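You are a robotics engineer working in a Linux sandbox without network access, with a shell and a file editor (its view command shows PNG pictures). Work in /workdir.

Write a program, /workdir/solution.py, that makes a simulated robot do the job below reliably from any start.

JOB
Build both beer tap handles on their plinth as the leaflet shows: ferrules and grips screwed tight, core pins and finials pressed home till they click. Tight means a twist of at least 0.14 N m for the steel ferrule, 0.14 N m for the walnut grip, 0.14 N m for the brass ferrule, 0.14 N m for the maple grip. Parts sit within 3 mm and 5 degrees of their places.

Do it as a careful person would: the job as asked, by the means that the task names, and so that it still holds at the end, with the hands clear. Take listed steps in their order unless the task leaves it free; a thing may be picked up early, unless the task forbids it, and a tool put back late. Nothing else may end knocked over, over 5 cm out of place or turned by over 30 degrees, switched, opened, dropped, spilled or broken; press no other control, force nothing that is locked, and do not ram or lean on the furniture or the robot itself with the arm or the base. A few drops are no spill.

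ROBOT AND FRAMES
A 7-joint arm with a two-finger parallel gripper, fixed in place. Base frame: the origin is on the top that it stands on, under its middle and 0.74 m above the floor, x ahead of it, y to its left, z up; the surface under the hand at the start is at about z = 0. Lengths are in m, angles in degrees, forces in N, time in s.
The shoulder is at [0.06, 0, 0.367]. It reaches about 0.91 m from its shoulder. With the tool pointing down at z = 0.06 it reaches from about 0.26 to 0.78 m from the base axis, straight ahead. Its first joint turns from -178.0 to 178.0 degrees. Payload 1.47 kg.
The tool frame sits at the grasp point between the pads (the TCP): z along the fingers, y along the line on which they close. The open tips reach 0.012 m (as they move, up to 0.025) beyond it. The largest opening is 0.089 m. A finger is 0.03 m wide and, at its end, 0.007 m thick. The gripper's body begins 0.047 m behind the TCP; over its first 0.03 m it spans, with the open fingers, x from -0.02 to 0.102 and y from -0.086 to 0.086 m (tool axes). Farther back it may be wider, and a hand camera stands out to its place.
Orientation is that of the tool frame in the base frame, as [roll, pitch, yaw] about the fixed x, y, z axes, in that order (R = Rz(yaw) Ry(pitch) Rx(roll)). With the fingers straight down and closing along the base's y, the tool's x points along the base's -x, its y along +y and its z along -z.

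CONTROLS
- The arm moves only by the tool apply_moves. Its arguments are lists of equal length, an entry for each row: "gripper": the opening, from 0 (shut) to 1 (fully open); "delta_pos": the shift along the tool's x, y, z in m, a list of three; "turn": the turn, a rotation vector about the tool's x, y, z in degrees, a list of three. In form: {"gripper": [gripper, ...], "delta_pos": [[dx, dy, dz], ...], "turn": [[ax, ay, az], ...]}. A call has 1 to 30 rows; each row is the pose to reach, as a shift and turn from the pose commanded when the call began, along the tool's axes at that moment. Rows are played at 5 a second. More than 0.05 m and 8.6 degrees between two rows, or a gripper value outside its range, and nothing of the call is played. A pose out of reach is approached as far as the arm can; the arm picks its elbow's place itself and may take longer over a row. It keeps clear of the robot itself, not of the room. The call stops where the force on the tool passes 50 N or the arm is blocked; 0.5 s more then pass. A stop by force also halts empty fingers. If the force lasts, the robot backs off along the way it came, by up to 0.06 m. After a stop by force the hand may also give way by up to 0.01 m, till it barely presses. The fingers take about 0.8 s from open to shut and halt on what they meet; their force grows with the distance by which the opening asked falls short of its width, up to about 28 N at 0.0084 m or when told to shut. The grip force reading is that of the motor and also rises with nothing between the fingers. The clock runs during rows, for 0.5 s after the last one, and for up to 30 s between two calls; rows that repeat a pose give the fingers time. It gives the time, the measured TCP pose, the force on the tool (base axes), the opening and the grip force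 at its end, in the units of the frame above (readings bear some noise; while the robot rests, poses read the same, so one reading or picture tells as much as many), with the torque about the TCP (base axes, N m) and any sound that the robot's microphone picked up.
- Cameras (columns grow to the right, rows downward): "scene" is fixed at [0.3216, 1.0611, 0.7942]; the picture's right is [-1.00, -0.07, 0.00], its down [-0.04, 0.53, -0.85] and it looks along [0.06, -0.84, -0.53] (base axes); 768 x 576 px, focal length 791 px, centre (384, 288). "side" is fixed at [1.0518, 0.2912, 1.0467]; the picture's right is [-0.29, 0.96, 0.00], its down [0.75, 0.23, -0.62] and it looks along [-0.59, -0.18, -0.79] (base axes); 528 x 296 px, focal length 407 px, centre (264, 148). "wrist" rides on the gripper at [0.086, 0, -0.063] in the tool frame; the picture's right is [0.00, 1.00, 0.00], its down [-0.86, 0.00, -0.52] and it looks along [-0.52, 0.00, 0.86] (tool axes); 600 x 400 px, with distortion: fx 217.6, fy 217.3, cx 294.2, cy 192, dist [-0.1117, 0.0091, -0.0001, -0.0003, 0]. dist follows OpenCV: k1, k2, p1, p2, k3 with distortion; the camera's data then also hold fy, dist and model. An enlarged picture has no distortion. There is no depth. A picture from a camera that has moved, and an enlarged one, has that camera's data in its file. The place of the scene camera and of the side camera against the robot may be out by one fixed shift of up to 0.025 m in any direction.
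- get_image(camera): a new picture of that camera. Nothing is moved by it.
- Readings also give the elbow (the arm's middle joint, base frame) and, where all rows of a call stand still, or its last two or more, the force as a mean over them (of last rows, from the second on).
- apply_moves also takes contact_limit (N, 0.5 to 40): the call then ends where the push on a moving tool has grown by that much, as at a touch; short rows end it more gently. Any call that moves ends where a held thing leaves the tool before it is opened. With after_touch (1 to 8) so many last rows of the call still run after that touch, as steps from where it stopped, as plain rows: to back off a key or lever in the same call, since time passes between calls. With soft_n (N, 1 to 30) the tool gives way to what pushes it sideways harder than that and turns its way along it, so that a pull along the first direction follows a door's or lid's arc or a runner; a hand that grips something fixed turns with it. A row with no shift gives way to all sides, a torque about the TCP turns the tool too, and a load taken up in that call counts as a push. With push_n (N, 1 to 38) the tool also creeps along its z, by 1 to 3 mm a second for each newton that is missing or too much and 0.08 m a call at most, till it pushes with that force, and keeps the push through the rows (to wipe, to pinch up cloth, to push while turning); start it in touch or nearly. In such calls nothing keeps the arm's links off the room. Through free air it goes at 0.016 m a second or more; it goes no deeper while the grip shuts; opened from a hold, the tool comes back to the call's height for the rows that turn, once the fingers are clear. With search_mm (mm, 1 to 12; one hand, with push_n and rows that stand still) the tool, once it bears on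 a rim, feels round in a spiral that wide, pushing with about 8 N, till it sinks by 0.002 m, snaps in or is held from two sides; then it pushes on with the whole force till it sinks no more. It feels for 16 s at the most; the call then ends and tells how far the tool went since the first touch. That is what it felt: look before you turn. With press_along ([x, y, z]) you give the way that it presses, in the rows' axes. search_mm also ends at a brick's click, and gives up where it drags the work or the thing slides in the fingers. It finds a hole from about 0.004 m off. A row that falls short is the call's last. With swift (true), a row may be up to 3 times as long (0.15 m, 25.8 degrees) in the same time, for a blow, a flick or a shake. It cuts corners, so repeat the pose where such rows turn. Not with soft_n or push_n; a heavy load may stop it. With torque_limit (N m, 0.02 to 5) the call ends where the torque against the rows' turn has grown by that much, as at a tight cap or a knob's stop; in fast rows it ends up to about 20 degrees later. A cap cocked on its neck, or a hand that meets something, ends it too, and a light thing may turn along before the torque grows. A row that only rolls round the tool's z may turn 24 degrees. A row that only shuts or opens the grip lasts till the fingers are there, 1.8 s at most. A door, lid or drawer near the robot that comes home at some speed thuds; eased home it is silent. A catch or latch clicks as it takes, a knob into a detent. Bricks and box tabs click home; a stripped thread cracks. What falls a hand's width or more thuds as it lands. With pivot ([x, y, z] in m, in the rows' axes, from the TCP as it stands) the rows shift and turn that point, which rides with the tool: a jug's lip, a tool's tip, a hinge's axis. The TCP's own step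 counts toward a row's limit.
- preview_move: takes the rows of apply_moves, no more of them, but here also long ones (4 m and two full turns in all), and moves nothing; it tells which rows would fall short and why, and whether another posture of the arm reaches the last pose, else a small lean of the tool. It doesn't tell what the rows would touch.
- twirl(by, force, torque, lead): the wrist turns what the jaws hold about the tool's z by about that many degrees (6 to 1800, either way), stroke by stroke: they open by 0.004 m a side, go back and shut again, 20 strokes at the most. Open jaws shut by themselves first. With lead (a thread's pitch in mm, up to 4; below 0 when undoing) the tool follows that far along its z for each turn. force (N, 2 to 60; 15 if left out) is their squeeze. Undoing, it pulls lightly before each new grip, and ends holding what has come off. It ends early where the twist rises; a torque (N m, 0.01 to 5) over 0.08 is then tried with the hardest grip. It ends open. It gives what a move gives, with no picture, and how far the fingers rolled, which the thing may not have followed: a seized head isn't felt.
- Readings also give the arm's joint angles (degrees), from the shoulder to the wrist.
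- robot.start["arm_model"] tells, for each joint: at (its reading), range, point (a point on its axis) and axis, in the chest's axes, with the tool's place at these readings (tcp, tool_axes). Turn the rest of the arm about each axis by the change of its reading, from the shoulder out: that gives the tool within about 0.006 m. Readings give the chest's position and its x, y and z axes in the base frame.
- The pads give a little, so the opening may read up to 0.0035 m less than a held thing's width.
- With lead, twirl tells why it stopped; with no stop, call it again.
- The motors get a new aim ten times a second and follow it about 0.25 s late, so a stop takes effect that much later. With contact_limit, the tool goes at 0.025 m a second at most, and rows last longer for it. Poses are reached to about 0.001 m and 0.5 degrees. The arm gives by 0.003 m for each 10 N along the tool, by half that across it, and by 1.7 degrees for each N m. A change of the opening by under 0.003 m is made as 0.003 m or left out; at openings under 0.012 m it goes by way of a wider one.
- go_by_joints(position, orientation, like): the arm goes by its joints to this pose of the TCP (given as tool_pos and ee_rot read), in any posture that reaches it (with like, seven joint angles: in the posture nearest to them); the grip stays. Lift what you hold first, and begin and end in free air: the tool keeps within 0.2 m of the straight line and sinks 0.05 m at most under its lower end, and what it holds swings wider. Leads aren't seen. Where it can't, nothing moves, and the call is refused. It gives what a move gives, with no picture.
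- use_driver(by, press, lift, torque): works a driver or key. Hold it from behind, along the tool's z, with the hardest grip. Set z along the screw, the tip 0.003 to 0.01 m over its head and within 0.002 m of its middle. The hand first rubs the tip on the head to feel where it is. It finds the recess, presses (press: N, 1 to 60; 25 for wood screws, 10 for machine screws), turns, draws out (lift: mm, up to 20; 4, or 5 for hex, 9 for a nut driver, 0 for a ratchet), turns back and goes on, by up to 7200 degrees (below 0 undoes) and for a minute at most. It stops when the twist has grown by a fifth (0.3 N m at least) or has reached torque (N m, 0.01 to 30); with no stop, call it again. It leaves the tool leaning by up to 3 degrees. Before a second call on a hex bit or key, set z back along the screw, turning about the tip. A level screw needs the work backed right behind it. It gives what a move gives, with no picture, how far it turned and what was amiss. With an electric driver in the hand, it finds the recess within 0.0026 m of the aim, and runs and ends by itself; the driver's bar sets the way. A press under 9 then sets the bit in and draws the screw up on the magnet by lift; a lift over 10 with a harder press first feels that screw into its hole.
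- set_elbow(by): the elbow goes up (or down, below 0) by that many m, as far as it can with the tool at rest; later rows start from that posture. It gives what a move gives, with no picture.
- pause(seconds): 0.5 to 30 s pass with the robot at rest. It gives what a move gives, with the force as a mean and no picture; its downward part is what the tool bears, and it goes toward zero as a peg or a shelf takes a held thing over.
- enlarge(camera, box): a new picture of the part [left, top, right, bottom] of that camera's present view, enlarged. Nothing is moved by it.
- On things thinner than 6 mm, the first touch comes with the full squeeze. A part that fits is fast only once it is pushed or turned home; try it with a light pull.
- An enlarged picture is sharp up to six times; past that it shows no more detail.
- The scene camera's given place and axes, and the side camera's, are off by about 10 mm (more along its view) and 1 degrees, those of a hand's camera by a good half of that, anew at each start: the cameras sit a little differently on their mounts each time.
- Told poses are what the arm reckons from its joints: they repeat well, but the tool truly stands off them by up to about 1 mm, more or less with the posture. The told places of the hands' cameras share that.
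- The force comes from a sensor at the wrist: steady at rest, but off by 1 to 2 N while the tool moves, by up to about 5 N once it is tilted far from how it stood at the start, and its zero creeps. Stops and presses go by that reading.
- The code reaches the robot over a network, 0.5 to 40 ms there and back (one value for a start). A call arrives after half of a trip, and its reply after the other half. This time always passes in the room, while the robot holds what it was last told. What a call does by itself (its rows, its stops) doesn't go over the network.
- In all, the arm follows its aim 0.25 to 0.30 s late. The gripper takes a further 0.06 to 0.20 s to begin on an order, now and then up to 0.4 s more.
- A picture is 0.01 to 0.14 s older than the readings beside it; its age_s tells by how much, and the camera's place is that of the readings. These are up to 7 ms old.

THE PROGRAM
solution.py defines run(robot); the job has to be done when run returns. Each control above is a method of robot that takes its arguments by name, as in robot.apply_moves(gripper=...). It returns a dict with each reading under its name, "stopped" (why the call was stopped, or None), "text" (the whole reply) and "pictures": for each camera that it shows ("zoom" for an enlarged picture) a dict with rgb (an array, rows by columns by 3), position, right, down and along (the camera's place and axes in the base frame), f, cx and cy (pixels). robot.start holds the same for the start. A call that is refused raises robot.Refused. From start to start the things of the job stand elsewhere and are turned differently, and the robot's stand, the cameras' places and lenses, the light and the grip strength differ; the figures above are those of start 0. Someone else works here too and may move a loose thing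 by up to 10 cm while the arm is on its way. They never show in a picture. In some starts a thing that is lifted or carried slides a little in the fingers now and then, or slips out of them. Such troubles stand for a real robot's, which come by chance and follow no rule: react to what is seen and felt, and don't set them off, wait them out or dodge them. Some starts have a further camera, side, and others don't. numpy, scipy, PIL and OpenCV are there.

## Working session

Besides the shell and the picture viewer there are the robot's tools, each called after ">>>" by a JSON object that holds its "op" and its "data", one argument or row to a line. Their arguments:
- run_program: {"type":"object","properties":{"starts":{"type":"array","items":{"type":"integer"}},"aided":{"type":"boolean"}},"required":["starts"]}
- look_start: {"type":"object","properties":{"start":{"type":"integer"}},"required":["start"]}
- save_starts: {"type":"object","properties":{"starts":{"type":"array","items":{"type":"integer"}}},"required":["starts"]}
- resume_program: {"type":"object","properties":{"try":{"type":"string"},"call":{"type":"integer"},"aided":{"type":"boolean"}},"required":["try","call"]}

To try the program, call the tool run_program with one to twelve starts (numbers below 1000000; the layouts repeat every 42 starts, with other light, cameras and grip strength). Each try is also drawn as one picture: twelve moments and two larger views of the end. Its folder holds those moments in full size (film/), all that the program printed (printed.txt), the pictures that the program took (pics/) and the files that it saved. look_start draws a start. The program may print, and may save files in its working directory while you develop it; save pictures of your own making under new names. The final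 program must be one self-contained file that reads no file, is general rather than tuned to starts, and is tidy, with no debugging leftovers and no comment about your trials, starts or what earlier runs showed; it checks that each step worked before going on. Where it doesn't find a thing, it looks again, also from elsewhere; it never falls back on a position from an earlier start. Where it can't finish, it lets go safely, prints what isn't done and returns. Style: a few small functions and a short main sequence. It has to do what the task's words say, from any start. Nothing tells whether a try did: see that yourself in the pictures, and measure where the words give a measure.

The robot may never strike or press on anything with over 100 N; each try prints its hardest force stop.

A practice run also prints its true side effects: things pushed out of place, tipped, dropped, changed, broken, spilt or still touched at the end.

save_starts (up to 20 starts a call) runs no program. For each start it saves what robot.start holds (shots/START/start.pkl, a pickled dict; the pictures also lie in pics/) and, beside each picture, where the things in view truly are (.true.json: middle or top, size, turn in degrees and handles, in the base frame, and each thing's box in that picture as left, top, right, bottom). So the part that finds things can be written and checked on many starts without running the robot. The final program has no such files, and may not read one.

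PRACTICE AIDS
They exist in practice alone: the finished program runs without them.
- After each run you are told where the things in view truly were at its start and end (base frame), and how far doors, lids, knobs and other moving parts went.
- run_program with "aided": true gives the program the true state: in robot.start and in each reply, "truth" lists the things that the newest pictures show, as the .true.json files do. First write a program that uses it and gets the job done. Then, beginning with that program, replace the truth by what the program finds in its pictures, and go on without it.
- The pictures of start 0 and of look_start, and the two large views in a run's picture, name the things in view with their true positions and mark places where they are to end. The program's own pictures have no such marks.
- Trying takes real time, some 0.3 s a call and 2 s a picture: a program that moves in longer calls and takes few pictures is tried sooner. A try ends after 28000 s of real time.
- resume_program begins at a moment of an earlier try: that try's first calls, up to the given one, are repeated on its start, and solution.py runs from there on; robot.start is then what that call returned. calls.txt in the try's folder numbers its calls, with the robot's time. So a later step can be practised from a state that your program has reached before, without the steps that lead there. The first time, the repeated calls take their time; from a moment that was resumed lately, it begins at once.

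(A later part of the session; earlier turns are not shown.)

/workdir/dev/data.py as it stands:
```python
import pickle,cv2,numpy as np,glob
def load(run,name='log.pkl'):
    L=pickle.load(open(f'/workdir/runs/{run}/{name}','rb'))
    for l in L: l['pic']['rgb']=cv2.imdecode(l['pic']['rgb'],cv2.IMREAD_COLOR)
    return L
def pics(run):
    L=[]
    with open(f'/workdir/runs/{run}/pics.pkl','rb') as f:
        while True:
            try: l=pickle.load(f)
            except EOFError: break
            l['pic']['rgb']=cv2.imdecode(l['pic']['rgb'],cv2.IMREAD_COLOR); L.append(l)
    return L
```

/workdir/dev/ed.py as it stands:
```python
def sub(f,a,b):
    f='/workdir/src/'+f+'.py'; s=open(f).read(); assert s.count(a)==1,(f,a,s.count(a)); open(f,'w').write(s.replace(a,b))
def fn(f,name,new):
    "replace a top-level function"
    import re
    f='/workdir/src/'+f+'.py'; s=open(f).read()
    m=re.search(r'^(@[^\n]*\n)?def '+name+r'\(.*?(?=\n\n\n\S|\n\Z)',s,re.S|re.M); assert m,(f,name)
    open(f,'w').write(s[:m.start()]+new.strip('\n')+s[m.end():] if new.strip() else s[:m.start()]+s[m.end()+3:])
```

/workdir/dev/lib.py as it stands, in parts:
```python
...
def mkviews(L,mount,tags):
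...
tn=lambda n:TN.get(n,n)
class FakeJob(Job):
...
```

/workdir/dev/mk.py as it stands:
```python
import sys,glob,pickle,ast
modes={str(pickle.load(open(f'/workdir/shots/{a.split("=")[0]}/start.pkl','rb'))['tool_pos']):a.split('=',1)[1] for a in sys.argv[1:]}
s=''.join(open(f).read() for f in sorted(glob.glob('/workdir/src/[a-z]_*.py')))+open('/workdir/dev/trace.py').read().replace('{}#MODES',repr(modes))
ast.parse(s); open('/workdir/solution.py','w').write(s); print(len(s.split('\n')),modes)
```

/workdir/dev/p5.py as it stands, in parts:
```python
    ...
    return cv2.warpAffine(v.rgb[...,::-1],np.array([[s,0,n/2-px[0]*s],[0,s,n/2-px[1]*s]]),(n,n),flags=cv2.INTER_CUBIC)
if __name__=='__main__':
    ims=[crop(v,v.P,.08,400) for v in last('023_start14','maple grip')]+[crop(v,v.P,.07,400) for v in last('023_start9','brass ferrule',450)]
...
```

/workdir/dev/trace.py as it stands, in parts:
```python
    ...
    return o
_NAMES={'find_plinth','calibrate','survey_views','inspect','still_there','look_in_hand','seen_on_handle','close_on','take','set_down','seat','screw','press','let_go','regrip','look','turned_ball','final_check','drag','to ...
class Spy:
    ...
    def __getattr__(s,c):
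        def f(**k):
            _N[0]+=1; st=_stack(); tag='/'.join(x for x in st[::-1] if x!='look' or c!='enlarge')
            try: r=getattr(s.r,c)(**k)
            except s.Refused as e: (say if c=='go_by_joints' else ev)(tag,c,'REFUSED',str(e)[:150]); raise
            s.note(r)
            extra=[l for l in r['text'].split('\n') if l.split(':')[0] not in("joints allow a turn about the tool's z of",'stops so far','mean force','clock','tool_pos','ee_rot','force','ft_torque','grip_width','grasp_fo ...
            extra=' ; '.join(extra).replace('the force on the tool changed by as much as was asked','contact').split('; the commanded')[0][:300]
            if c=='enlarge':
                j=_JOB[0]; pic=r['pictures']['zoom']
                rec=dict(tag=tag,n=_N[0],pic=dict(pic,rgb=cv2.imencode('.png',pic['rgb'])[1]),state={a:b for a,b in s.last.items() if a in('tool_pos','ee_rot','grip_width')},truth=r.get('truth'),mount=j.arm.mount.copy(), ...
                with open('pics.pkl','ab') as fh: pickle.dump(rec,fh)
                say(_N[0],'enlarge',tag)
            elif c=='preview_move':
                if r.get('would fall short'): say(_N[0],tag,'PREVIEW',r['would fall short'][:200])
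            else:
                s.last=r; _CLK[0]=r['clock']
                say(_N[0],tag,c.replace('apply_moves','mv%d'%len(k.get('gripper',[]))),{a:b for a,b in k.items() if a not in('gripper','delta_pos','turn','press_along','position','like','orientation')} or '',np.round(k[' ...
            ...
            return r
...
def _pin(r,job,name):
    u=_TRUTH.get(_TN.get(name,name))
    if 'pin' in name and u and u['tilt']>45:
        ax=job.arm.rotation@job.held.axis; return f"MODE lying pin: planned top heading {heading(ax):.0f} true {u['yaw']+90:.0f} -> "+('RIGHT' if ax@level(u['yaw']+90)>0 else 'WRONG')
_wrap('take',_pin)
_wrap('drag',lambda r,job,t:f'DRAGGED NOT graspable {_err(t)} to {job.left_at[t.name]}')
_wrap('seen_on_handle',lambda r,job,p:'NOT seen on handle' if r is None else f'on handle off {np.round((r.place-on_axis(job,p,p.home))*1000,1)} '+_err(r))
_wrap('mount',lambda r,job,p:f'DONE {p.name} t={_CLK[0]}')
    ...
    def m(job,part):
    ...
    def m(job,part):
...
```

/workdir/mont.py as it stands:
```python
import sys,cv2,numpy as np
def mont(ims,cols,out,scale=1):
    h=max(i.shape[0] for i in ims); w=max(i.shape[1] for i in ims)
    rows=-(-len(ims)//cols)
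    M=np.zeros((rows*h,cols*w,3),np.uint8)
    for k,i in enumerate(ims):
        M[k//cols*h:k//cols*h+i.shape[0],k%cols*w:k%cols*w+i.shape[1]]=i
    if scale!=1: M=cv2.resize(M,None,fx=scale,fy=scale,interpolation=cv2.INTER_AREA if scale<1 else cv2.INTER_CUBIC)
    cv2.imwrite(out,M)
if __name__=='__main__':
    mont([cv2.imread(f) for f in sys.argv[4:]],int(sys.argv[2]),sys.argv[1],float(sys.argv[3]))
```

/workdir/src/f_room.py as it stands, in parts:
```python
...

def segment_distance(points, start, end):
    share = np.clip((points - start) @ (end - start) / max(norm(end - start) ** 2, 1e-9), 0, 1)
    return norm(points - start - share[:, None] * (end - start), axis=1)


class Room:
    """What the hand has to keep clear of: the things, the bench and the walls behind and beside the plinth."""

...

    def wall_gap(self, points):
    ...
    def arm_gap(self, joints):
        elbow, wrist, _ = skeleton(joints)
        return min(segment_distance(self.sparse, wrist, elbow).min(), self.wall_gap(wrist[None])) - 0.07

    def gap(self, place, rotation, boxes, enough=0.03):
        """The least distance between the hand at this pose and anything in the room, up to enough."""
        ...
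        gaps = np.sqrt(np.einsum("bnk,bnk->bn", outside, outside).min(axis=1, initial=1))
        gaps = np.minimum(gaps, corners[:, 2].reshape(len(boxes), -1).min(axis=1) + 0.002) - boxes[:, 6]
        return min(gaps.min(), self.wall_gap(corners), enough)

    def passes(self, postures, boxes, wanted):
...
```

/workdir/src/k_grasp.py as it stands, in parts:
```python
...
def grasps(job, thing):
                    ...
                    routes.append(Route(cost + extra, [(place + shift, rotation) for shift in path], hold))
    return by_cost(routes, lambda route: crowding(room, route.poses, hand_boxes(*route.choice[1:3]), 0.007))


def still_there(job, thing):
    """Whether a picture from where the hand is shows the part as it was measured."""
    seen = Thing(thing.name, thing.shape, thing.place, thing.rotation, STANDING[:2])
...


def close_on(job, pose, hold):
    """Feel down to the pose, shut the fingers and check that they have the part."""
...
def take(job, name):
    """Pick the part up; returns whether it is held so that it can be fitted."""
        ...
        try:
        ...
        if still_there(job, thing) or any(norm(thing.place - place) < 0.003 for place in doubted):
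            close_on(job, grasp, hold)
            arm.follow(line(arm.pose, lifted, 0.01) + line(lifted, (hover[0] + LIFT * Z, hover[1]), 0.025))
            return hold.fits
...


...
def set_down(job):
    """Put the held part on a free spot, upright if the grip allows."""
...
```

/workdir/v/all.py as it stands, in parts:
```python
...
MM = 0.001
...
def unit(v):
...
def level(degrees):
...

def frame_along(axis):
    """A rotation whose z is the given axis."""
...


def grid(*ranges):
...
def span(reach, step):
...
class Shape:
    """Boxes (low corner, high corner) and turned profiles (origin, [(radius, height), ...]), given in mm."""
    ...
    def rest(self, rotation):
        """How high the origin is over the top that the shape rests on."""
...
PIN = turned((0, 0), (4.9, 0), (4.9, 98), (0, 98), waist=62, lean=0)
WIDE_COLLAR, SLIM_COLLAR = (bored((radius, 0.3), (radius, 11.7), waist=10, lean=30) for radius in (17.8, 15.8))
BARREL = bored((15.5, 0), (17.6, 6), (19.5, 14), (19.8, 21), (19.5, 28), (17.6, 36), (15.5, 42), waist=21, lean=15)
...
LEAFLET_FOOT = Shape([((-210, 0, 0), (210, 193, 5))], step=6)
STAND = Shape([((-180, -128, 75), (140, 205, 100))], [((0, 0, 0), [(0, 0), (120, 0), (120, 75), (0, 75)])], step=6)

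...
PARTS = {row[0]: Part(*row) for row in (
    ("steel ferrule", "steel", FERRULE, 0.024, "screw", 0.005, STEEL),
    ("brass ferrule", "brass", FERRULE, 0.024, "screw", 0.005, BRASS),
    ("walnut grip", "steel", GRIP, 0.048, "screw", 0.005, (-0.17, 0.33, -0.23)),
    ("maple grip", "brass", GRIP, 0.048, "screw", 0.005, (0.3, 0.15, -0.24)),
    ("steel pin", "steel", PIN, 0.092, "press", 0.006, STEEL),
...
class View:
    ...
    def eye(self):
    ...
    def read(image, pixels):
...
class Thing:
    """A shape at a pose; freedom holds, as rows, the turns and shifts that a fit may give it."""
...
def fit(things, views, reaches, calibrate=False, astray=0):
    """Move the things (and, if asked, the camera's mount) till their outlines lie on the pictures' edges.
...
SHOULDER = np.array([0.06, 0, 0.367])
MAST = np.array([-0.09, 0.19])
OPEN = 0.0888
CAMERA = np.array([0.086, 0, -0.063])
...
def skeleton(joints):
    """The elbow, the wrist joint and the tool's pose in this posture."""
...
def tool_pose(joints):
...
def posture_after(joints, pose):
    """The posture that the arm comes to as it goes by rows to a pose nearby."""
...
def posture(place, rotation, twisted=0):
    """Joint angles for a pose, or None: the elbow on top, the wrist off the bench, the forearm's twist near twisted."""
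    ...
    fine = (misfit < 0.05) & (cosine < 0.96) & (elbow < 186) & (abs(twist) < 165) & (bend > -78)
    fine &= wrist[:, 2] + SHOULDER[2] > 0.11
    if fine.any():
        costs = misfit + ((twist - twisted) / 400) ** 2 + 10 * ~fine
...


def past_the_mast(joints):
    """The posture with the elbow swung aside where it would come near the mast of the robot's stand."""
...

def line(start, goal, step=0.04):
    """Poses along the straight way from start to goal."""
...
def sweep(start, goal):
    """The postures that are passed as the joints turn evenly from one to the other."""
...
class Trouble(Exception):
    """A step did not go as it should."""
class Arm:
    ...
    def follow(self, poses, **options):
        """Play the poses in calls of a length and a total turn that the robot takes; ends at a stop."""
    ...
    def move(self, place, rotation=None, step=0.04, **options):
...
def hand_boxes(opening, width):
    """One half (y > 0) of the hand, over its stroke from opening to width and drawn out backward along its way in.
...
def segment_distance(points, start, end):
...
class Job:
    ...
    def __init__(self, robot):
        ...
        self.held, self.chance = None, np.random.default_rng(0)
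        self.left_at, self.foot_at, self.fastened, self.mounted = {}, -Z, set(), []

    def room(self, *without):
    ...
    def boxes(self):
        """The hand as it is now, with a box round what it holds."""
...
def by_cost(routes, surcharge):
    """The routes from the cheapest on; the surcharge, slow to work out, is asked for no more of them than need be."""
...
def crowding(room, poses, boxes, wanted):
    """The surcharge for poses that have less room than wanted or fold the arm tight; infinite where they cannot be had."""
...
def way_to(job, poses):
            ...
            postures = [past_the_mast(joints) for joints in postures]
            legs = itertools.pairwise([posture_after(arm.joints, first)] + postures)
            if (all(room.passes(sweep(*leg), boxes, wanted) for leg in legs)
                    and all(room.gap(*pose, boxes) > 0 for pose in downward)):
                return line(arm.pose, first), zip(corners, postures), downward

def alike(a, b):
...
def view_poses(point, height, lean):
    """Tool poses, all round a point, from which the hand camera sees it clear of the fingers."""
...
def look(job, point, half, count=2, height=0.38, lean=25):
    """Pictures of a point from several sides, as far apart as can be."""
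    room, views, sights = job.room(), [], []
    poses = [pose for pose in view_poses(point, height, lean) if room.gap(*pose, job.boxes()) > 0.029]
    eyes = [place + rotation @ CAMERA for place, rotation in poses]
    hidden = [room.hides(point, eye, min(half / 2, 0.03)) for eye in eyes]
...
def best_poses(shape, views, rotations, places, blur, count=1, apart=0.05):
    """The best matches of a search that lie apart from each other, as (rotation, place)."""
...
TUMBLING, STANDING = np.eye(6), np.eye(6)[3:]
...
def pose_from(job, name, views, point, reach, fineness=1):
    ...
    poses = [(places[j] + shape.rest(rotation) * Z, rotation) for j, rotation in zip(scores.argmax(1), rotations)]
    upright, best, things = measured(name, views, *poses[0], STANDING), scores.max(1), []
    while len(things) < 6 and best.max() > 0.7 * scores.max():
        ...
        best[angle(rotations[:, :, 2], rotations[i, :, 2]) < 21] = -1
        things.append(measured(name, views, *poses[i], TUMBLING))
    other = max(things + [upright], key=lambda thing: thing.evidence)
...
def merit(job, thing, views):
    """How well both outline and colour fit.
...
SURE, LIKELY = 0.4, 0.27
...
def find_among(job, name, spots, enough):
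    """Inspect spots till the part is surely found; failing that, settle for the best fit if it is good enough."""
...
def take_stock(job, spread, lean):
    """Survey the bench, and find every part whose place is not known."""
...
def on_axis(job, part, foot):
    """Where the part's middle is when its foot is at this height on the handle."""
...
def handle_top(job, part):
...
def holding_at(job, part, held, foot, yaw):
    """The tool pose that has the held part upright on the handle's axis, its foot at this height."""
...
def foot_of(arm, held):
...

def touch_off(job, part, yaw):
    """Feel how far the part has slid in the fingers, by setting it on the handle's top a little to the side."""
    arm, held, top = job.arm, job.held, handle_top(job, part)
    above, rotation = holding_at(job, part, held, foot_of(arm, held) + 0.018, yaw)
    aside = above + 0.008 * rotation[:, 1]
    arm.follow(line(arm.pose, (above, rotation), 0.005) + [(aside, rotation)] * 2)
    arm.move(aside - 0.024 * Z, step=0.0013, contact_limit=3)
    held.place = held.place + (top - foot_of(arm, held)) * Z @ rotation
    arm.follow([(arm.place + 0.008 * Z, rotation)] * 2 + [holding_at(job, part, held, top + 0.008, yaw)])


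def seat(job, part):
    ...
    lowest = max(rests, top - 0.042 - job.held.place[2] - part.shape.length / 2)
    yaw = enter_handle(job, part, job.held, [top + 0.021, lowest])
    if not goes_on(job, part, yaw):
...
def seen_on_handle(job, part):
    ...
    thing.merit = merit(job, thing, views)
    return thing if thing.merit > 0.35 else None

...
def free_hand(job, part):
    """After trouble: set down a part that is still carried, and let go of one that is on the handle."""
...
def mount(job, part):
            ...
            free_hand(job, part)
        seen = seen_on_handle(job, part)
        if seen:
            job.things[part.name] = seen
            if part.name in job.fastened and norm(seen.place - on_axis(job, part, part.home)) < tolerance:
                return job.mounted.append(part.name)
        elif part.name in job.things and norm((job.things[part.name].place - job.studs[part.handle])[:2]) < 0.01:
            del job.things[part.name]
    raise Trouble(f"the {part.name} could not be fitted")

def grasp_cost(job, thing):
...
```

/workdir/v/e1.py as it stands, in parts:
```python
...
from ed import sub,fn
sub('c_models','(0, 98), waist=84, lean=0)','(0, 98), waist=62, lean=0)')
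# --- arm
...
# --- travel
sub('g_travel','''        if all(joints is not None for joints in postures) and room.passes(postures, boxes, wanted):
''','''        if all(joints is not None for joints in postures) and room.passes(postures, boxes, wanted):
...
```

```bash
cd /workdir && cat > v/m6.py <<'E'
import sys,re,json; sys.path.insert(0,'/workdir/dev')
from lib import *
Q,S,B=pickle.load(open('v/mast.pkl','rb'))
def mg(joints,a=(-.06,.06),r=.09):
    elbow, wrist, _ = skeleton(joints)
    ends = elbow + np.outer(a, unit(np.cross(elbow - SHOULDER, wrist - elbow)))
    return segment_distance(MAST[None], *ends[:, :2])[0] - r
E=[b for a,b in S if mg(b)<0]
for q in sorted(E,key=mg)[:12]: print(q,round(mg(q),3))
for a in ((-.06,.06),(-.03,.06),(-.06,.03),(-.04,.06),(-.06,.04),(0,.06),(-.06,0)):
    g=np.array([mg(q,a) for q in E]); print(a,np.sort(g)[[0,3,10,30,100]].round(3))
E
python3 v/m6.py
```

```text
[104.  36.  -1.  88.   1.  61.   0.] -0.049
[103.  42.   3.  56.  -2.  87.   1.] -0.047
[103.  36.  -1.  88.   1.  61.   0.] -0.046
[102.  36.   2. 109. -12.  56. -16.] -0.044
[105.  48.   0.  67.   0.  70.   0.] -0.043
[102.  42.   0.  79.   0.  65.   0.] -0.039
[ 99.  34.   2. 107.  -9.  59. -13.] -0.033
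[107.  26.   4.  82.  -1.  77.   1.] -0.031
[108.  25.  -1. 105.   0.  55.   0.] -0.03
[ 99.  30.   2. 115.  -2.  35.   6.] -0.03
[108.  25.   0. 105.   0.  55.   0.] -0.029
[108.  25.   0. 105.   0.  55.   0.] -0.029
(-0.06, 0.06) [-0.049 -0.044 -0.029 -0.016 -0.011]
(-0.03, 0.06) [-0.049 -0.044 -0.029 -0.016 -0.011]
(-0.06, 0.03) [-0.019 -0.016 -0.01  -0.009 -0.002]
(-0.04, 0.06) [-0.049 -0.044 -0.029 -0.016 -0.011]
(-0.06, 0.04) [-0.029 -0.026 -0.013 -0.01  -0.005]
(0, 0.06) [-0.049 -0.044 -0.029 -0.016 -0.011]
(-0.06, 0) [-0.01  -0.01  -0.009 -0.005  0.001]
```

```bash
cd /workdir && cp -r src src_old6 && python3 - <<'E'
import sys; sys.path.insert(0,'dev')
from ed import *
fn('e_arm','past_the_mast','''
def at_mast(joints, margin=0.09):
    """Whether the elbow, a drum across the arm's plane, leans back against the mast of the robot's stand."""
    elbow, wrist, _ = skeleton(joints)
    ends = elbow + np.outer([-0.06, 0.045], unit(np.cross(elbow - SHOULDER, wrist - elbow)))
    return joints[1] < 0 and segment_distance(MAST[None, :2], *ends[:, :2])[0] < margin


def past_the_mast(joints):
    """The posture with the elbow swung aside, if need be."""
    pose, swivel = tool_pose(joints), np.array([5, 0, -6, 0, -4, 0, 3]) * np.sign(joints[0] + 58.5)
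    for _ in range(10):
        if at_mast(joints):
            joints = posture_after(joints + swivel, pose)
    return joints
''')
sub('e_arm','MAST = np.array([-0.09, 0.19])\n','')
sub('c_models','''STAND = Shape([((-180, -128, 75), (140, 205, 100))], [((0, 0, 0), [(0, 0), (120, 0), (120, 75), (0, 75)])], step=6)''',
'''MAST = np.array([-0.09, 0.19, 0.1])
STAND = Shape([((-180, -128, 75), (140, 205, 100))],
              [((0, 0, 0), [(0, 0), (120, 0), (120, 75), (0, 75)]),
               (MAST / MM, [(0, 0), (28, 0), (28, 800), (0, 800)])], step=6)''')
src=open('src/f_room.py').read()
sd=src[src.index('def segment_distance'):src.index('class Room')]
open('src/f_room.py','w').write(src.replace(sd,''))
sub('a_head','def frame_along',sd+'def frame_along')
sub('f_room','''        return min(segment_distance(self.sparse, wrist, elbow).min(), self.wall_gap(wrist[None])) - 0.07''',
'''        forearm = segment_distance(self.sparse, wrist, wrist + 0.65 * (elbow - wrist))
        return min(forearm.min(), self.wall_gap(wrist[None])) - 0.07''')
sub('f_room','''        gaps = np.minimum(gaps, corners[:, 2].reshape(len(boxes), -1).min(axis=1) + 0.002) - boxes[:, 6]
''','''        heights = corners[:, 2].reshape(len(boxes), -1).min(axis=1)
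        gaps = np.minimum(gaps, heights + 0.002 * (heights > MM)) - boxes[:, 6]
''')
sub('e_arm','''    fine &= wrist[:, 2] + SHOULDER[2] > 0.11
''','''    fine &= (wrist[:, 2] + SHOULDER[2] > 0.11) & (bearing < 110)
''')
sub('g_travel','''            legs = itertools.pairwise([posture_after(arm.joints, first)] + postures)
            if (all(room.passes(sweep(*leg), boxes, wanted) for leg in legs)
                    and all(room.gap(*pose, boxes) > 0 for pose in downward)):
''','''            passed = np.concatenate([sweep(*leg) for leg in itertools.pairwise([posture_after(arm.joints, first)] + postures)])
            if ((detour or not any(at_mast(joints, 0.085) for joints in passed)) and room.passes(passed, boxes, wanted)
                    and all(room.gap(*pose, boxes) > 0 for pose in downward)):
''')
sub('g_travel','''    poses = [pose for pose in view_poses(point, height, lean) if room.gap(*pose, job.boxes()) > 0.029]
''','''    poses = [pose for pose in view_poses(point, height, lean) if (joints := posture(*pose)) is not None
             and not at_mast(joints) and room.passes([joints], job.boxes(), 0.029)]
''')
E
sed -n 1,30p src/f_room.py | head -5; python3 - <<'E'
import sys; sys.path.insert(0,'/workdir/dev')
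exec(open('/workdir/dev/lib.py').read())
s=STAND.surface; print(len(s),(s[:,2]>.11).sum()); r=Room([Thing('s',STAND,np.zeros(3),np.eye(3))]); m=r.sparse[r.sparse[:,2]>.11]; print(len(m),np.diff(np.unique(m[:,2].round(3))).max())
E
```

```text
# ---------------------------------------------------------------- keeping clear

def tip_reach(width):
2964 1070
267 0.013000000000000012
```

```bash
cd /workdir && cat > v/m7.py <<'E'
import sys; sys.path.insert(0,'/workdir/dev')
from p5 import *
from multiprocessing import Pool
TIP=Shape(lathes=[((0,0,-49),[(4.9,53),(4.9,96.8),(3.7,98),(0,98)])]); TIP.length,TIP.radius=PIN.length,PIN.radius
def one(run):
    L=[l for l in pics(run) if 'seen_on' in l['tag']]; out=[]
    G=[]
    for l in L:
        if G and len(G[-1])<3 and l['n']-G[-1][-1]['n']<12: G[-1].append(l)
        else: G.append([l])
    for A in G:
        name=[n for n in PARTS if n not in A[0]['mounted']][0]
        if 'pin' not in name: continue
        V=mkviews(A,A[0]['mount'].copy(),[A[0]['tag']]); job=FakeJob(A[0]['things']); job.grey=A[0]['grey']; job.studs=A[0]['studs']; job.mounted=A[0]['mounted']
        part=PARTS[name]; home=on_axis(job,part,part.home)
        U=[u for l in A for u in l['truth'] or [] if u['name']==tn(name)]; P=np.array(U[-1]['centre']) if U else np.zeros(3); there=norm(P-home)<.03
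        rises = np.arange(-0.002, handle_top(job, part) - part.home + 0.003, 0.0015)
        places = home - TIP.rest(np.eye(3)) * Z + grid(span(0.0045, 0.0015), span(0.0045, 0.0015), rises)
        p=best_poses(TIP, V, [np.eye(3)], places, MM)[0][1]
        t=Thing(name,TIP,p,np.eye(3),STANDING); fit([t],V,[2,2,1.5,1.5,1,1]); t.shape=PIN
        out.append(f"{run} {A[-1]['n']} {name} {'THERE' if there else 'absent'} err {((t.place-P)*1000).round(1) if there else ''} sc {t.score:.2f} m {merit(job,t,V):.2f}")
    return out
if __name__=='__main__':
    R=sorted(os.path.basename(os.path.dirname(f)) for f in glob.glob('runs/02[2-6]_start*/pics.pkl'))
    with Pool(2) as p:
        for o in p.imap(one,R):
            for l in o: print(l,flush=True)
E
export OMP_NUM_THREADS=1 OPENBLAS_NUM_THREADS=1; python3 v/m7.py
```

```text
022_start0 464 steel pin THERE err [ 0.  -1.6  0.3] sc 0.55 m 0.69
022_start0 516 brass pin THERE err [ 0.7 -1.2  0. ] sc 0.65 m 0.78
022_start15 539 steel pin absent err  sc 0.01 m 0.16
022_start15 647 steel pin absent err  sc 0.06 m 0.20
022_start15 663 steel pin absent err  sc 0.06 m -0.08
022_start15 763 steel pin absent err  sc 0.04 m 0.18
022_start15 779 steel pin absent err  sc 0.07 m -0.05
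022_start15 879 steel pin absent err  sc 0.04 m 0.18
022_start9 603 steel pin absent err  sc 0.05 m 0.19
022_start9 805 steel pin absent err  sc 0.04 m 0.16
022_start9 1032 steel pin absent err  sc 0.11 m 0.26
022_start9 1050 steel pin absent err  sc 0.12 m 0.27
022_start9 1068 steel pin absent err  sc 0.11 m 0.24
022_start9 1086 steel pin absent err  sc 0.09 m 0.22
023_start13 458 steel pin THERE err [ 0.5  0.1 -0.2] sc 0.53 m 0.67
023_start13 502 brass pin THERE err [ 0.4  0.2 -0.3] sc 0.47 m 0.59
023_start15 620 steel pin THERE err [ 1.  -0.2 -0.5] sc 0.59 m 0.73
023_start15 664 brass pin THERE err [ 0.4  0.2 -0.4] sc 0.57 m 0.70
024_start0 435 steel pin THERE err [ 1.1  0.2 -0.1] sc 0.55 m 0.70
024_start0 483 brass pin THERE err [ 1.   0.6 -0.5] sc 0.60 m 0.74
024_start14 404 steel pin THERE err [-1.3 -0.4 -0.4] sc 0.62 m 0.76
024_start14 431 brass pin absent err  sc 0.02 m -0.68
024_start23 637 steel pin THERE err [-0.7  0.3 -0.3] sc 0.59 m 0.73
024_start23 681 brass pin THERE err [-1.1  1.6 -0.6] sc 0.68 m 0.78
024_start27 525 steel pin THERE err [-0.6 -1.6  0. ] sc 0.65 m 0.79
024_start27 571 brass pin THERE err [ 0.  -2.   0.2] sc 0.64 m 0.78
024_start6 421 steel pin THERE err [-1.8 -0.2 -0.3] sc 0.56 m 0.66
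024_start6 522 brass pin absent err  sc 0.04 m -0.67
024_start6 736 brass pin absent err  sc 0.02 m -0.43
024_start6 946 brass pin absent err  sc 0.08 m -0.62
024_start6 1155 brass pin absent err  sc 0.08 m -0.62
024_start6 1373 brass pin absent err  sc 0.03 m -0.57
024_start6 1578 brass pin THERE err [-0.6  0.4 -1.2] sc 0.57 m 0.70
024_start6 1615 brass pin THERE err [-0.3 -0.4 -0.8] sc 0.58 m 0.72
024_start9 591 steel pin THERE err [-0.6  0.4 -0.1] sc 0.65 m 0.79
024_start9 634 brass pin THERE err [-1.8 -0.2 -0.2] sc 0.65 m 0.80
026_start14 470 steel pin THERE err [-1.5 -0.3 -0.3] sc 0.61 m 0.74
026_start14 515 brass pin THERE err [-0.7 -0.6 -0.4] sc 0.72 m 0.84
026_start21 397 steel pin absent err  sc 0.03 m 0.18
026_start21 447 steel pin THERE err [0.3 3.3 1.4] sc 0.46 m 0.61
026_start21 468 brass pin absent err  sc -0.02 m -0.73
026_start21 551 brass pin absent err  sc 0.08 m -0.60
026_start21 686 brass pin THERE err [1.7 2.6 0.5] sc 0.60 m 0.73
026_start23 681 steel pin THERE err [-1.6  1.   0.1] sc 0.51 m 0.65
026_start23 719 brass pin THERE err [0.  1.2 0.2] sc 0.66 m 0.78
026_start28 483 steel pin THERE err [-1.3 -0.   0.4] sc 0.59 m 0.73
026_start28 532 brass pin THERE err [-1.6  1.5 -0.5] sc 0.54 m 0.69
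026_start5 513 steel pin THERE err [0.6 1.  0.3] sc 0.62 m 0.72
026_start5 559 brass pin THERE err [0.2 0.9 0.1] sc 0.70 m 0.81
026_start6 408 steel pin absent err  sc 0.02 m 0.15
026_start6 533 steel pin THERE err [-1.9  0.1 -0.6] sc 0.56 m 0.62
026_start6 652 steel pin THERE err [-2.3 -0.3 -0.3] sc 0.58 m 0.65
026_start6 668 steel pin THERE err [-1.8  0.3 -0.7] sc 0.59 m 0.65
026_start6 940 steel pin THERE err [-1.7 -0.  -0.4] sc 0.47 m 0.61
026_start6 956 steel pin THERE err [-1.6 -0.4 -0.8] sc 0.58 m 0.65
026_start6 977 brass pin absent err  sc 0.04 m -0.50
026_start6 1032 brass pin THERE err [-1.8  0.6 -0.2] sc 0.57 m 0.70
```

```bash
cd /workdir && awk '$1>=436 && $1<=480' runs/026_start28/log.txt | cut -c1-235; awk '$1>=430 && $1<=485' runs/026_start28/events.txt | cut -c1-200
```

```text
436 seen_on_handle/look go_by_joints  [-58, -14, 0, 140, 0, 59, 0] t 1085.9 [0.2509, -0.3014, 0.2736] [179.7, 5.0, -57.9] F [0.7, 1.1, 0.0] Tz 0.03 q [-59, -14, 1, 140, 0, 59, 0] w 0.0651 | 
437 enlarge seen_on_handle
438 take go_by_joints  [-21, 2, 0, 145, -1, 34, 4] t 1088.9 [0.4262, -0.1383, 0.1702] [-179.8, 0.0, -24.3] F [0.3, 1.5, 0.1] Tz 0.02 q [-28, 2, 7, 145, 0, 34, 4] w 0.0651 | 
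440 take mv1   t 1090.2 [0.4254, -0.1368, 0.1318] [179.9, -0.1, -23.6] F [0.6, 1.4, 0.1] Tz 0.03 q [-28, 8, 7, 146, -2, 26, 5] w 0.026 | 
441 enlarge take/still_there
442 take/close_on mv1   t 1091.2 [0.4253, -0.1368, 0.1318] [179.9, -0.1, -23.6] F [0.2, 1.1, 0.0] Tz 0.03 q [-28, 8, 7, 146, -2, 26, 5] w 0.026 | 
443 take/close_on mv16 {'contact_limit': 4}  t 1094.9 [0.4261, -0.1373, 0.086] [179.9, 0.0, -24.1] F [0.4, 1.2, 0.1] Tz 0.02 q [-26, 16, 5, 145, -5, 18, 7] w 0.026 | 
444 take/close_on mv1   t 1096.1 [0.4261, -0.1372, 0.086] [179.9, 0.0, -24.1] F [0.5, 1.6, 0.3] Tz 0.02 q [-26, 16, 5, 145, -5, 18, 7] w 0.0099 | 
445 take mv6   t 1097.9 [0.4265, -0.1375, 0.1618] [179.9, 0.0, -24.1] F [0.6, 1.2, -0.7] Tz 0.02 q [-27, 3, 6, 145, -1, 32, 4] w 0.0099 | 
446 seat mv2   t 1099.7 [0.4273, -0.1378, 0.2297] [179.9, 0.0, -24.1] F [0.5, 1.2, -0.8] Tz 0.02 q [-27, -6, 6, 141, 1, 45, 3] w 0.0099 | 
447 seat go_by_joints  [-47, -35, 0, 165, 0, 50, 0] t 1101.0 [0.2373, -0.1932, 0.2292] [-180.0, -0.1, -47.3] F [0.7, 1.4, -0.4] Tz 0.02 q [-47, -35, 0, 165, 0, 50, 0] w 0.0099 | 
449 seat mv1   t 1101.8 [0.2385, -0.1935, 0.2055] [180.0, 0.0, -47.2] F [-0.5, 1.5, 1.4] Tz 0.02 q [-47, -31, 0, 167, 0, 44, 0] w 0.0099 | 
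450 seat mv20 {'contact_limit': 3}  t 1102.8 [0.2387, -0.1936, 0.205] [-180.0, -0.2, -47.2] F [0.5, 1.1, -0.9] Tz 0.02 q [-47, -31, 0, 167, 0, 44, 0] w 0.0099 | stopped in row 3: contact
451 seat mv2 {'push_n': 4, 'search_mm': 5}  t 1119.9 [0.2378, -0.1882, 0.1986] [178.6, 0.7, -47.1] F [0.1, -3.3, 3.3] Tz 0.05 q [-46, -30, 1, 168, -2, 43, 2] w 0.0099 | the tool went since the first touch: [-0.0013, 0.0059, -0.0064]
452 seat/touch_off mv6   t 1121.7 [0.2321, -0.1957, 0.2151] [-178.9, 0.2, -47.1] F [3.3, 3.8, -0.9] Tz 0.04 q [-47, -33, -3, 167, -1, 47, -2] w 0.0099 | 
453 seat/touch_off mv18 {'contact_limit': 3}  t 1123.0 [0.2322, -0.1966, 0.2138] [-178.6, 0.2, -47.1] F [3.3, 3.9, -1.6] Tz 0.03 q [-47, -33, -3, 166, -1, 46, -2] w 0.0099 | stopped in row 4: contact
454 seat/touch_off mv3   t 1124.2 [0.2374, -0.1934, 0.222] [178.9, 0.0, -47.4] F [0.4, 1.4, -0.3] Tz 0.03 q [-47, -34, 0, 166, -2, 48, 2] w 0.0096 | 
455 seat mv11 {'contact_limit': 3}  t 1125.9 [0.2384, -0.1931, 0.2167] [179.4, -0.1, -47.4] F [0.9, 1.3, -0.5] Tz 0.01 q [-46, -33, -1, 166, -1, 47, 1] w 0.0096 | stopped in row 6: contact
456 seat mv2 {'push_n': 4, 'search_mm': 5}  t 1134.4 [0.2371, -0.1909, 0.2062] [179.8, 0.2, -47.5] F [0.1, 1.4, 0.6] Tz 0.02 q [-46, -32, -1, 167, -1, 45, 1] w 0.0099 | the tool went since the first touch: [-0.001, 0.0019, -0.0058] ; s
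457 seat mv1   t 1135.1 [0.2379, -0.1932, 0.2061] [-180.0, 0.4, -47.5] F [0.3, 2.5, 0.3] Tz 0.02 q [-46, -31, -1, 167, -1, 44, 1] w 0.0096 | 
458 seat mv3 {'contact_limit': 4}  t 1136.3 [0.2391, -0.1937, 0.2059] [179.8, -0.3, -47.5] F [0.9, 0.8, -0.2] Tz 0.01 q [-46, -31, -1, 167, -1, 44, 1] w 0.0096 | stopped in row 3: contact
459 press mv1   t 1137.1 [0.2379, -0.1933, 0.2057] [-180.0, 0.0, -47.5] F [1.5, 1.1, 2.3] Tz 0.02 q [-46, -31, -2, 167, -1, 44, 1] w 0.0096 | 
460 press mv1   t 1137.8 [0.2381, -0.1935, 0.2055] [-180.0, 0.2, -47.5] F [0.6, 1.8, 5.1] Tz 0.02 q [-46, -31, -2, 167, -1, 44, 1] w 0.0096 | 
461 press mv1   t 1138.6 [0.2383, -0.1932, 0.2052] [179.9, 0.1, -47.5] F [0.2, 1.5, 6.8] Tz 0.01 q [-46, -31, -1, 167, -1, 44, 1] w 0.0096 | 
462 press mv1   t 1139.3 [0.2374, -0.1936, 0.2051] [-179.6, -0.3, -47.1] F [0.2, 1.9, 8.3] Tz 0.02 q [-46, -31, -2, 168, -1, 44, 0] w 0.0096 | 
463 press mv1   t 1140.1 [0.2385, -0.1942, 0.2042] [180.0, -0.3, -47.6] F [0.2, 2.1, 10.0] Tz 0.02 q [-46, -31, -1, 167, -1, 43, 1] w 0.0096 | 
464 press mv1   t 1140.9 [0.2384, -0.1937, 0.2041] [179.8, -0.3, -47.6] F [1.3, 1.0, 10.4] Tz 0.01 q [-46, -31, -1, 167, -1, 43, 1] w 0.0096 | 
465 press mv1   t 1141.6 [0.2383, -0.1937, 0.2037] [-179.9, 0.1, -47.6] F [0.7, 1.0, 12.4] Tz 0.02 q [-46, -31, -2, 167, -1, 44, 1] w 0.0096 | 
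466 press mv1   t 1142.4 [0.2384, -0.1933, 0.2035] [-179.9, 0.1, -47.6] F [0.5, 1.2, 13.9] Tz 0.02 q [-46, -31, -2, 167, -1, 44, 1] w 0.0096 | 
467 press mv1   t 1143.1 [0.2379, -0.1931, 0.2026] [179.9, 0.0, -47.1] F [1.1, 1.6, 14.9] Tz 0.03 q [-46, -31, -2, 167, -1, 43, 1] w 0.0096 | 
468 press mv1   t 1143.9 [0.2385, -0.1938, 0.2019] [-179.9, -0.2, -47.6] F [0.6, 1.3, 15.1] Tz 0.03 q [-46, -30, -2, 168, -1, 43, 1] w 0.0096 | 
469 press mv1   t 1144.6 [0.238, -0.1938, 0.2002] [-179.9, 0.1, -47.6] F [1.1, 1.5, 14.8] Tz 0.01 q [-46, -30, -2, 167, -1, 43, 1] w 0.0096 | 
470 press mv1   t 1145.4 [0.2373, -0.1922, 0.1982] [179.9, 0.1, -47.6] F [1.2, 1.1, 11.3] Tz 0.01 q [-46, -30, -1, 168, -1, 42, 1] w 0.0096 | 
471 press mv1   t 1146.1 [0.2377, -0.1928, 0.1961] [-180.0, 0.4, -47.6] F [0.5, 2.4, 12.8] Tz 0.02 q [-46, -29, -2, 168, -1, 42, 1] w 0.0096 | heard: snap
472 press mv1   t 1146.9 [0.2373, -0.1926, 0.196] [180.0, 0.1, -47.2] F [1.0, 1.7, 9.3] Tz 0.0 q [-46, -30, -2, 168, -1, 42, 1] w 0.0096 | 
473 press mv1   t 1147.6 [0.2374, -0.1924, 0.196] [180.0, 0.0, -47.6] F [-0.3, 1.8, 5.5] Tz 0.06 q [-46, -30, -2, 168, -1, 42, 1] w 0.0096 | 
474 press mv1   t 1148.4 [0.2375, -0.1929, 0.1961] [-179.9, 0.2, -47.6] F [0.0, 2.5, 1.3] Tz 0.05 q [-46, -30, -2, 168, -1, 42, 1] w 0.0096 | 
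475 press mv1   t 1149.2 [0.2377, -0.1932, 0.1964] [-179.9, 0.0, -47.2] F [-0.1, 3.2, 0.7] Tz 0.01 q [-46, -30, -2, 168, -1, 42, 1] w 0.0096 | 
476 let_go mv1   t 1150.3 [0.2376, -0.1931, 0.1963] [179.9, -0.4, -47.2] F [0.6, 1.3, -0.2] Tz 0.03 q [-46, -30, -2, 168, -1, 41, 1] w 0.026 | 
477 let_go mv3   t 1151.5 [0.2379, -0.1934, 0.2563] [179.9, -0.6, -47.2] F [1.0, 1.3, 0.3] Tz 0.01 q [-46, -39, -2, 163, -1, 56, 1] w 0.026 | 
478 seen_on_handle/look go_by_joints  [-61, -40, 0, 149, 0, 76, 0] t 1152.7 [0.1813, -0.2239, 0.3351] [-179.7, 4.6, -61.5] F [0.9, 1.2, -0.2] Tz 0.03 q [-60, -41, -2, 149, -1, 76, 1] w 0.026 | 
479 enlarge seen_on_handle
480 seen_on_handle/look go_by_joints  [-6, -40, 0, 149, 0, 76, 0] t 1154.6 [0.3127, -0.025, 0.3355] [-180.0, 5.0, -5.8] F [0.5, 1.5, 0.2] Tz 0.03 q [-6, -40, 0, 149, 0, 76, 0] w 0.026 | 
437 on handle off [ 0.4 -0.4  0.7] maple grip at [ 164.8 -267.1   79.7] tilt 0 sc 0.79 m 0.69 err [-1.2  0.9  0.7] tt 0
437 DONE maple grip t=1085.9
440 grasp steel pin cost 0.2 fits 1 pitch 0 w 10+16 tilt 0 side 0 roll -3 in hand [ 0.  0. 25.]
451   ! seat apply_moves search the tool went since the first touch: [-0.0013, 0.0059, -0.0064]
454 TOUCH OFF (NOT on) steel pin held now [ 0.1  0.  54.8]
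456   ! seat apply_moves search the tool went since the first touch: [-0.001, 0.0019, -0.0058] ; stopped in row 2: it sank and bears again, or is held from two sides
458 seated steel pin foot 102.1
475 pushed foot 92.6 clicks 1
483 on handle off [ 0.5 -1.6 -0.8] steel pin at [ 238.5 -194.9  140.2] tilt 0 sc 0.43 m 0.58 err [-1.5  0.1 -0.8] tt 1
483 DONE steel pin t=1156.8
```

```bash
cd /workdir && python3 - <<'E'
import sys; sys.path.insert(0,'dev')
from ed import *
sub('c_models','''WIDE_COLLAR, SLIM''','''PIN_TIP = Shape(lathes=[((0, 0, -49), [(4.9, 53), (4.9, 96.8), (3.7, 98), (0, 98)])])
WIDE_COLLAR, SLIM''')
fn('i_parts','measured','''
def measured(thing, views):
    """The part fitted near its pose; a search in fine steps gets the fit off gleams and shadows."""
    fit([thing], views, [3, 3, 2, 2])
    places = thing.place - thing.shape.rest(thing.rotation) * Z + grid(*[span(0.004, 0.001)] * 2, span(0.003, 0.0015))
    thing.place = best_poses(thing.shape, views, [thing.rotation], places, 0.7 * MM)[0][1]
    fit([thing], views, [2, 2, 1.5, 1.5, 1, 1])
    return thing
''')
sub('i_parts','measured(name, views, *poses[0], STANDING)','measured(Thing(name, shape, *poses[0], STANDING), views)')
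sub('i_parts','measured(name, views, *poses[i], TUMBLING)','measured(Thing(name, shape, *poses[i], TUMBLING), views)')
fn('l_build','seen_on_handle','''
def seen_on_handle(job, part, lean):
    """The part as pictures show it on the handle, or None."""
    home, shape = on_axis(job, part, part.home), PIN_TIP if part.shape is PIN else part.shape
    views = look(job, home, 0.03 + part.shape.length / 2, 3, home[2] + 0.25, lean)
    rises = np.arange(-0.002, handle_top(job, part) - part.home + 0.003, 0.0015)
    places = home - shape.rest(np.eye(3)) * Z + grid(span(0.0045, 0.0015), span(0.0045, 0.0015), rises)
    rotation, place = best_poses(shape, views, [np.eye(3)], places, MM)[0]
    thing = measured(Thing(part.name, shape, place, rotation, STANDING), views)
    thing.shape = part.shape
    thing.merit = merit(job, thing, views)
    return thing if thing.merit > SURE else None
''')
sub('l_build','''        seen = seen_on_handle(job, part)
        if seen:
            job.things[part.name] = seen
            if part.name in job.fastened and norm(seen.place - on_axis(job, part, part.home)) < tolerance:
                return job.mounted.append(part.name)
        elif part.name in job.things and norm((job.things[part.name].place - job.studs[part.handle])[:2]) < 0.01:
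            del job.things[part.name]
''','''        expected = part.name in job.things and norm((job.things[part.name].place - job.studs[part.handle])[:2]) < 0.01
        seen = seen_on_handle(job, part, 35) or expected and seen_on_handle(job, part, 22)
        if seen:
            job.things[part.name] = seen
            if part.name in job.fastened and norm(seen.place - on_axis(job, part, part.home)) < tolerance:
                return job.mounted.append(part.name)
        elif expected:
            del job.things[part.name]
''')
sub('l_build','thing.merit > SURE else None','thing.merit > 0.35 else None')
fn('l_build','goes_on','''
def hover_height(job, part):
    """A height for the part's foot that clears the handle even if the part has slid in the fingers."""
    return handle_top(job, part) + 0.016 + part.shape.length / 3


def goes_on(job, part, yaw):
    """Lower the part onto the handle's top, feeling round for the fit; returns whether it went on."""
    arm, top = job.arm, handle_top(job, part)
    arm.move(*holding_at(job, part, job.held, top - 0.007, yaw), step=0.0015, contact_limit=3)
    if -0.004 < foot_of(arm, job.held) - top < 0.005:
        arm.follow([arm.pose] * 2, push_n=4, search_mm=5, press_along=(-Z @ arm.rotation).tolist())
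    return foot_of(arm, job.held) < top - 0.003
''')
fn('l_build','touch_off','''
def touch_off(job, part, yaw):
    """Feel how far the part has slid in the fingers, by setting it on the handle's top a little to the side."""
    arm, held, top = job.arm, job.held, handle_top(job, part)
    above, rotation = holding_at(job, part, held, hover_height(job, part), yaw)
    aside = 0.008 * rotation[:, 1]
    arm.follow(line(arm.pose, (above, rotation), 0.005) + [(above + aside, rotation)] * 2)
    arm.move(holding_at(job, part, held, top - 0.006, yaw)[0] + aside, rotation, step=0.0013, contact_limit=3)
    held.place = held.place + (top - foot_of(arm, held)) * Z @ rotation
    arm.follow([(arm.place + 0.008 * Z, rotation)] * 2 + [holding_at(job, part, held, top + 0.008, yaw)])
''')
sub('l_build','[top + 0.021, lowest]','[hover_height(job, part), lowest]')
fn('l_build','make_room','''
def bring_out(job, part):
    for _ in range(3):
        try:
            take(job, part.name)
            set_down(job)
            return find(job, part.name)
        except Trouble:
            free_hand(job, part)


def make_room(job):
    """Move those parts into the open that the growing handles would shut in before their turn comes."""
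    built = {}
    for name, part in PARTS.items():
        thing, later = job.things.get(name), copy.copy(job)
        later.things = job.things | built
        built[name] = Thing(name, part.shape, on_axis(job, part, part.home), np.eye(3))
        if thing and name not in job.mounted and (cost := grasp_cost(later, thing)) > 3 and cost > grasp_cost(job, thing) + 2:
            bring_out(job, part)
''')
fn('j_stock','find','''
def check_stock(job):
    """Look at the loose parts again: one that fell may have pushed another aside and lie in its place."""
    for name in [name for name in PARTS if name in job.things and name not in job.mounted]:
        find_among(job, name, [job.things.pop(name).place], LIKELY)


def find(job, name):
    """Make sure that the part's place is known: look where it was left, then all over, then from elsewhere."""
    if name not in job.things and name in job.left_at:
        find_among(job, name, [job.left_at.pop(name)], LIKELY + 0.05)
    if name not in job.things:
        take_stock(job, 1, 20)
    if name not in job.things:
        check_stock(job)
        take_stock(job, 1.3, 30)
    if name not in job.things:
        raise Trouble("it was not found")
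    return job.things[name]
''')
sub('g_travel','''        self.left_at, self.foot_at, self.fastened, self.mounted = {}, -Z, set(), []
''','''        self.left_at, self.foot_at, self.missed = {}, -Z, []
        self.fastened, self.mounted = set(), []
''')
sub('k_grasp','''    return by_cost(routes, lambda route: crowding(room, route.poses, hand_boxes(*route.choice[1:3]), 0.007))
''','''    return by_cost(routes, lambda route: crowding(room, route.poses, hand_boxes(*route.choice[1:3]), 0.007)
                   + sum(alike(route.poses[1], pose) for pose in job.missed))
''')
sub('k_grasp','''            close_on(job, grasp, hold)
''','''            job.missed.append(grasp)
            close_on(job, grasp, hold)
            job.missed.clear()
''')
s=open('dev/trace.py').read()
s=s.replace("lambda r,job,p:'NOT seen on handle'","lambda r,job,p,lean:'NOT seen on handle'")
s=s.replace("""(say if c=='go_by_joints' else ev)(tag,c,'REFUSED',str(e)[:150])""","""(say if c=='go_by_joints' else ev)(_N[0],tag,c,'REFUSED',np.round(k.get('like',[])).astype(int).tolist(),str(e)[:150])""")
s=s.replace("""+('RIGHT' if ax@level(u['yaw']+90)>0 else 'WRONG')""","").replace(""" true {u['yaw']+90:.0f} -> \"""",'"')
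open('dev/trace.py','w').write(s)
E
grep -n "_pin" -A3 dev/trace.py | head; sed -n '/^def close_on/,/^def drags/p' src/k_grasp.py | head -5; awk '$1>=236 && $1<=256' runs/026_start30/log.txt | cut -c1-250
```

```text
74:def _pin(r,job,name):
75-    u=_TRUTH.get(_TN.get(name,name))
76-    if 'pin' in name and u and u['tilt']>45:
77-        ax=job.arm.rotation@job.held.axis; return f"MODE lying pin: planned top heading {heading(ax):.0f}"
78:_wrap('take',_pin)
79-_wrap('drag',lambda r,job,t:f'DRAGGED NOT graspable {_err(t)} to {job.left_at[t.name]}')
80-_wrap('seen_on_handle',lambda r,job,p,lean:'NOT seen on handle' if r is None else f'on handle off {np.round((r.place-on_axis(job,p,p.home))*1000,1)} '+_err(r))
81-_wrap('mount',lambda r,job,p:f'DONE {p.name} t={_CLK[0]}')
def close_on(job, pose, hold):
    """Feel down to the pose, shut the fingers and check that they have the part."""
    arm, start = job.arm, job.arm.pose
    arm.grip(hold.opening)
    arm.move(*pose, step=0.003, contact_limit=4)
236 enlarge seen_on_handle
237 take go_by_joints  [45, 49, 0, 136, 33, -57, 4] t 409.3 [0.5124, 0.2546, 0.0802] [179.9, -52.5, 9.0] F [0.4, 0.3, -3.2] Tz -0.03 q [46, 49, -1, 136, 33, -57, 5] w 0.0549 | 
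239 take mv1   t 410.6 [0.5116, 0.2545, 0.0604] [179.9, -52.5, 9.0] F [0.6, 0.3, -3.2] Tz -0.01 q [46, 53, -1, 134, 33, -58, 6] w 0.0415 | 
240 enlarge take/still_there
241 take/close_on mv1   t 411.6 [0.5117, 0.2545, 0.0606] [179.9, -52.5, 9.0] F [0.6, 0.3, -3.2] Tz -0.02 q [46, 53, -1, 134, 33, -58, 6] w 0.0415 | 
242 take/close_on mv16 {'contact_limit': 4}  t 415.4 [0.5483, 0.2605, 0.0323] [179.9, -52.5, 9.0] F [0.4, 0.2, -3.1] Tz -0.01 q [44, 60, -3, 125, 30, -55, 5] w 0.0415 | 
243 take/close_on mv1   t 416.7 [0.5474, 0.2605, 0.0322] [-179.5, -52.3, 8.5] F [-0.3, 0.5, -3.2] Tz 0.0 q [44, 60, -2, 125, 30, -55, 6] w 0.0251 | 
244 take mv6   t 418.5 [0.5121, 0.2549, 0.0911] [179.7, -52.5, 9.2] F [0.6, 0.4, -4.3] Tz -0.03 q [46, 47, -1, 137, 34, -56, 4] w 0.0251 | 
245 set_down mv2   t 421.3 [0.5129, 0.2548, 0.1704] [179.8, -52.3, 9.3] F [0.6, 0.0, -3.5] Tz 0.02 q [49, 30, -2, 143, 40, -47, -4] w 0.0 | heard: thud ; stopped in row 2: the held thing left the tool
246 let_go mv1   t 422.4 [0.5129, 0.2548, 0.1702] [179.8, -52.3, 9.3] F [0.6, 0.0, -3.5] Tz 0.02 q [49, 30, -2, 143, 40, -47, -4] w 0.0161 | 
247 let_go mv4   t 423.8 [0.5131, 0.2547, 0.2303] [179.8, -52.3, 9.3] F [0.6, 0.2, -3.3] Tz 0.0 q [53, 19, -5, 144, 50, -39, -16] w 0.0161 | 
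248 seen_on_handle/look go_by_joints  [28, 28, 0, 93, 0, 64, 0] t 426.7 [0.5661, 0.2638, 0.2377] [179.9, 4.9, 27.5] F [0.1, 0.3, 0.5] Tz 0.0 q [27, 28, 1, 94, 0, 64, 0] w 0.0161 | 
249 enlarge seen_on_handle
250 seen_on_handle/look go_by_joints  [56, -11, 0, 165, 0, 2, 0] t 429.0 [0.2783, 0.3228, 0.1993] [179.9, -24.6, 55.8] F [0.2, 0.6, -1.4] Tz -0.01 q [54, -11, 2, 164, 1, 2, -1] w 0.0161 | 
251 enlarge seen_on_handle
252 seen_on_handle/look go_by_joints  [19, -22, 0, 169, 0, 14, 0] t 430.8 [0.3844, 0.1127, 0.2057] [-180.0, -19.0, 19.2] F [0.0, 0.2, -1.0] Tz -0.01 q [19, -22, 0, 169, 0, 14, 0] w 0.0161 | 
253 enlarge seen_on_handle
254 take/inspect/look go_by_joints  [12, -27, 0, 160, 0, 23, 0] t 432.1 [0.442, 0.0816, 0.2876] [-179.6, -24.9, 11.9] F [-0.1, -0.2, -1.6] Tz 0.01 q [14, -28, -2, 160, -1, 23, 1] w 0.0161 | 
255 enlarge take/inspect
256 take/inspect/look go_by_joints  [41, 20, 0, 90, 0, 74, 0] t 434.4 [0.4803, 0.3599, 0.3246] [-179.8, 4.8, 40.5] F [-0.1, 0.1, 0.5] Tz 0.0 q [38, 20, 2, 90, -1, 74, 0] w 0.0161 | 
```

```bash
cd /workdir && python3 dev/mk.py "35=drop('steel pin','black collar','brass finial')"
```

```text
1740 {'[0.5067, 0.0828, 0.3275]': "drop('steel pin','black collar','brass finial')"}
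```

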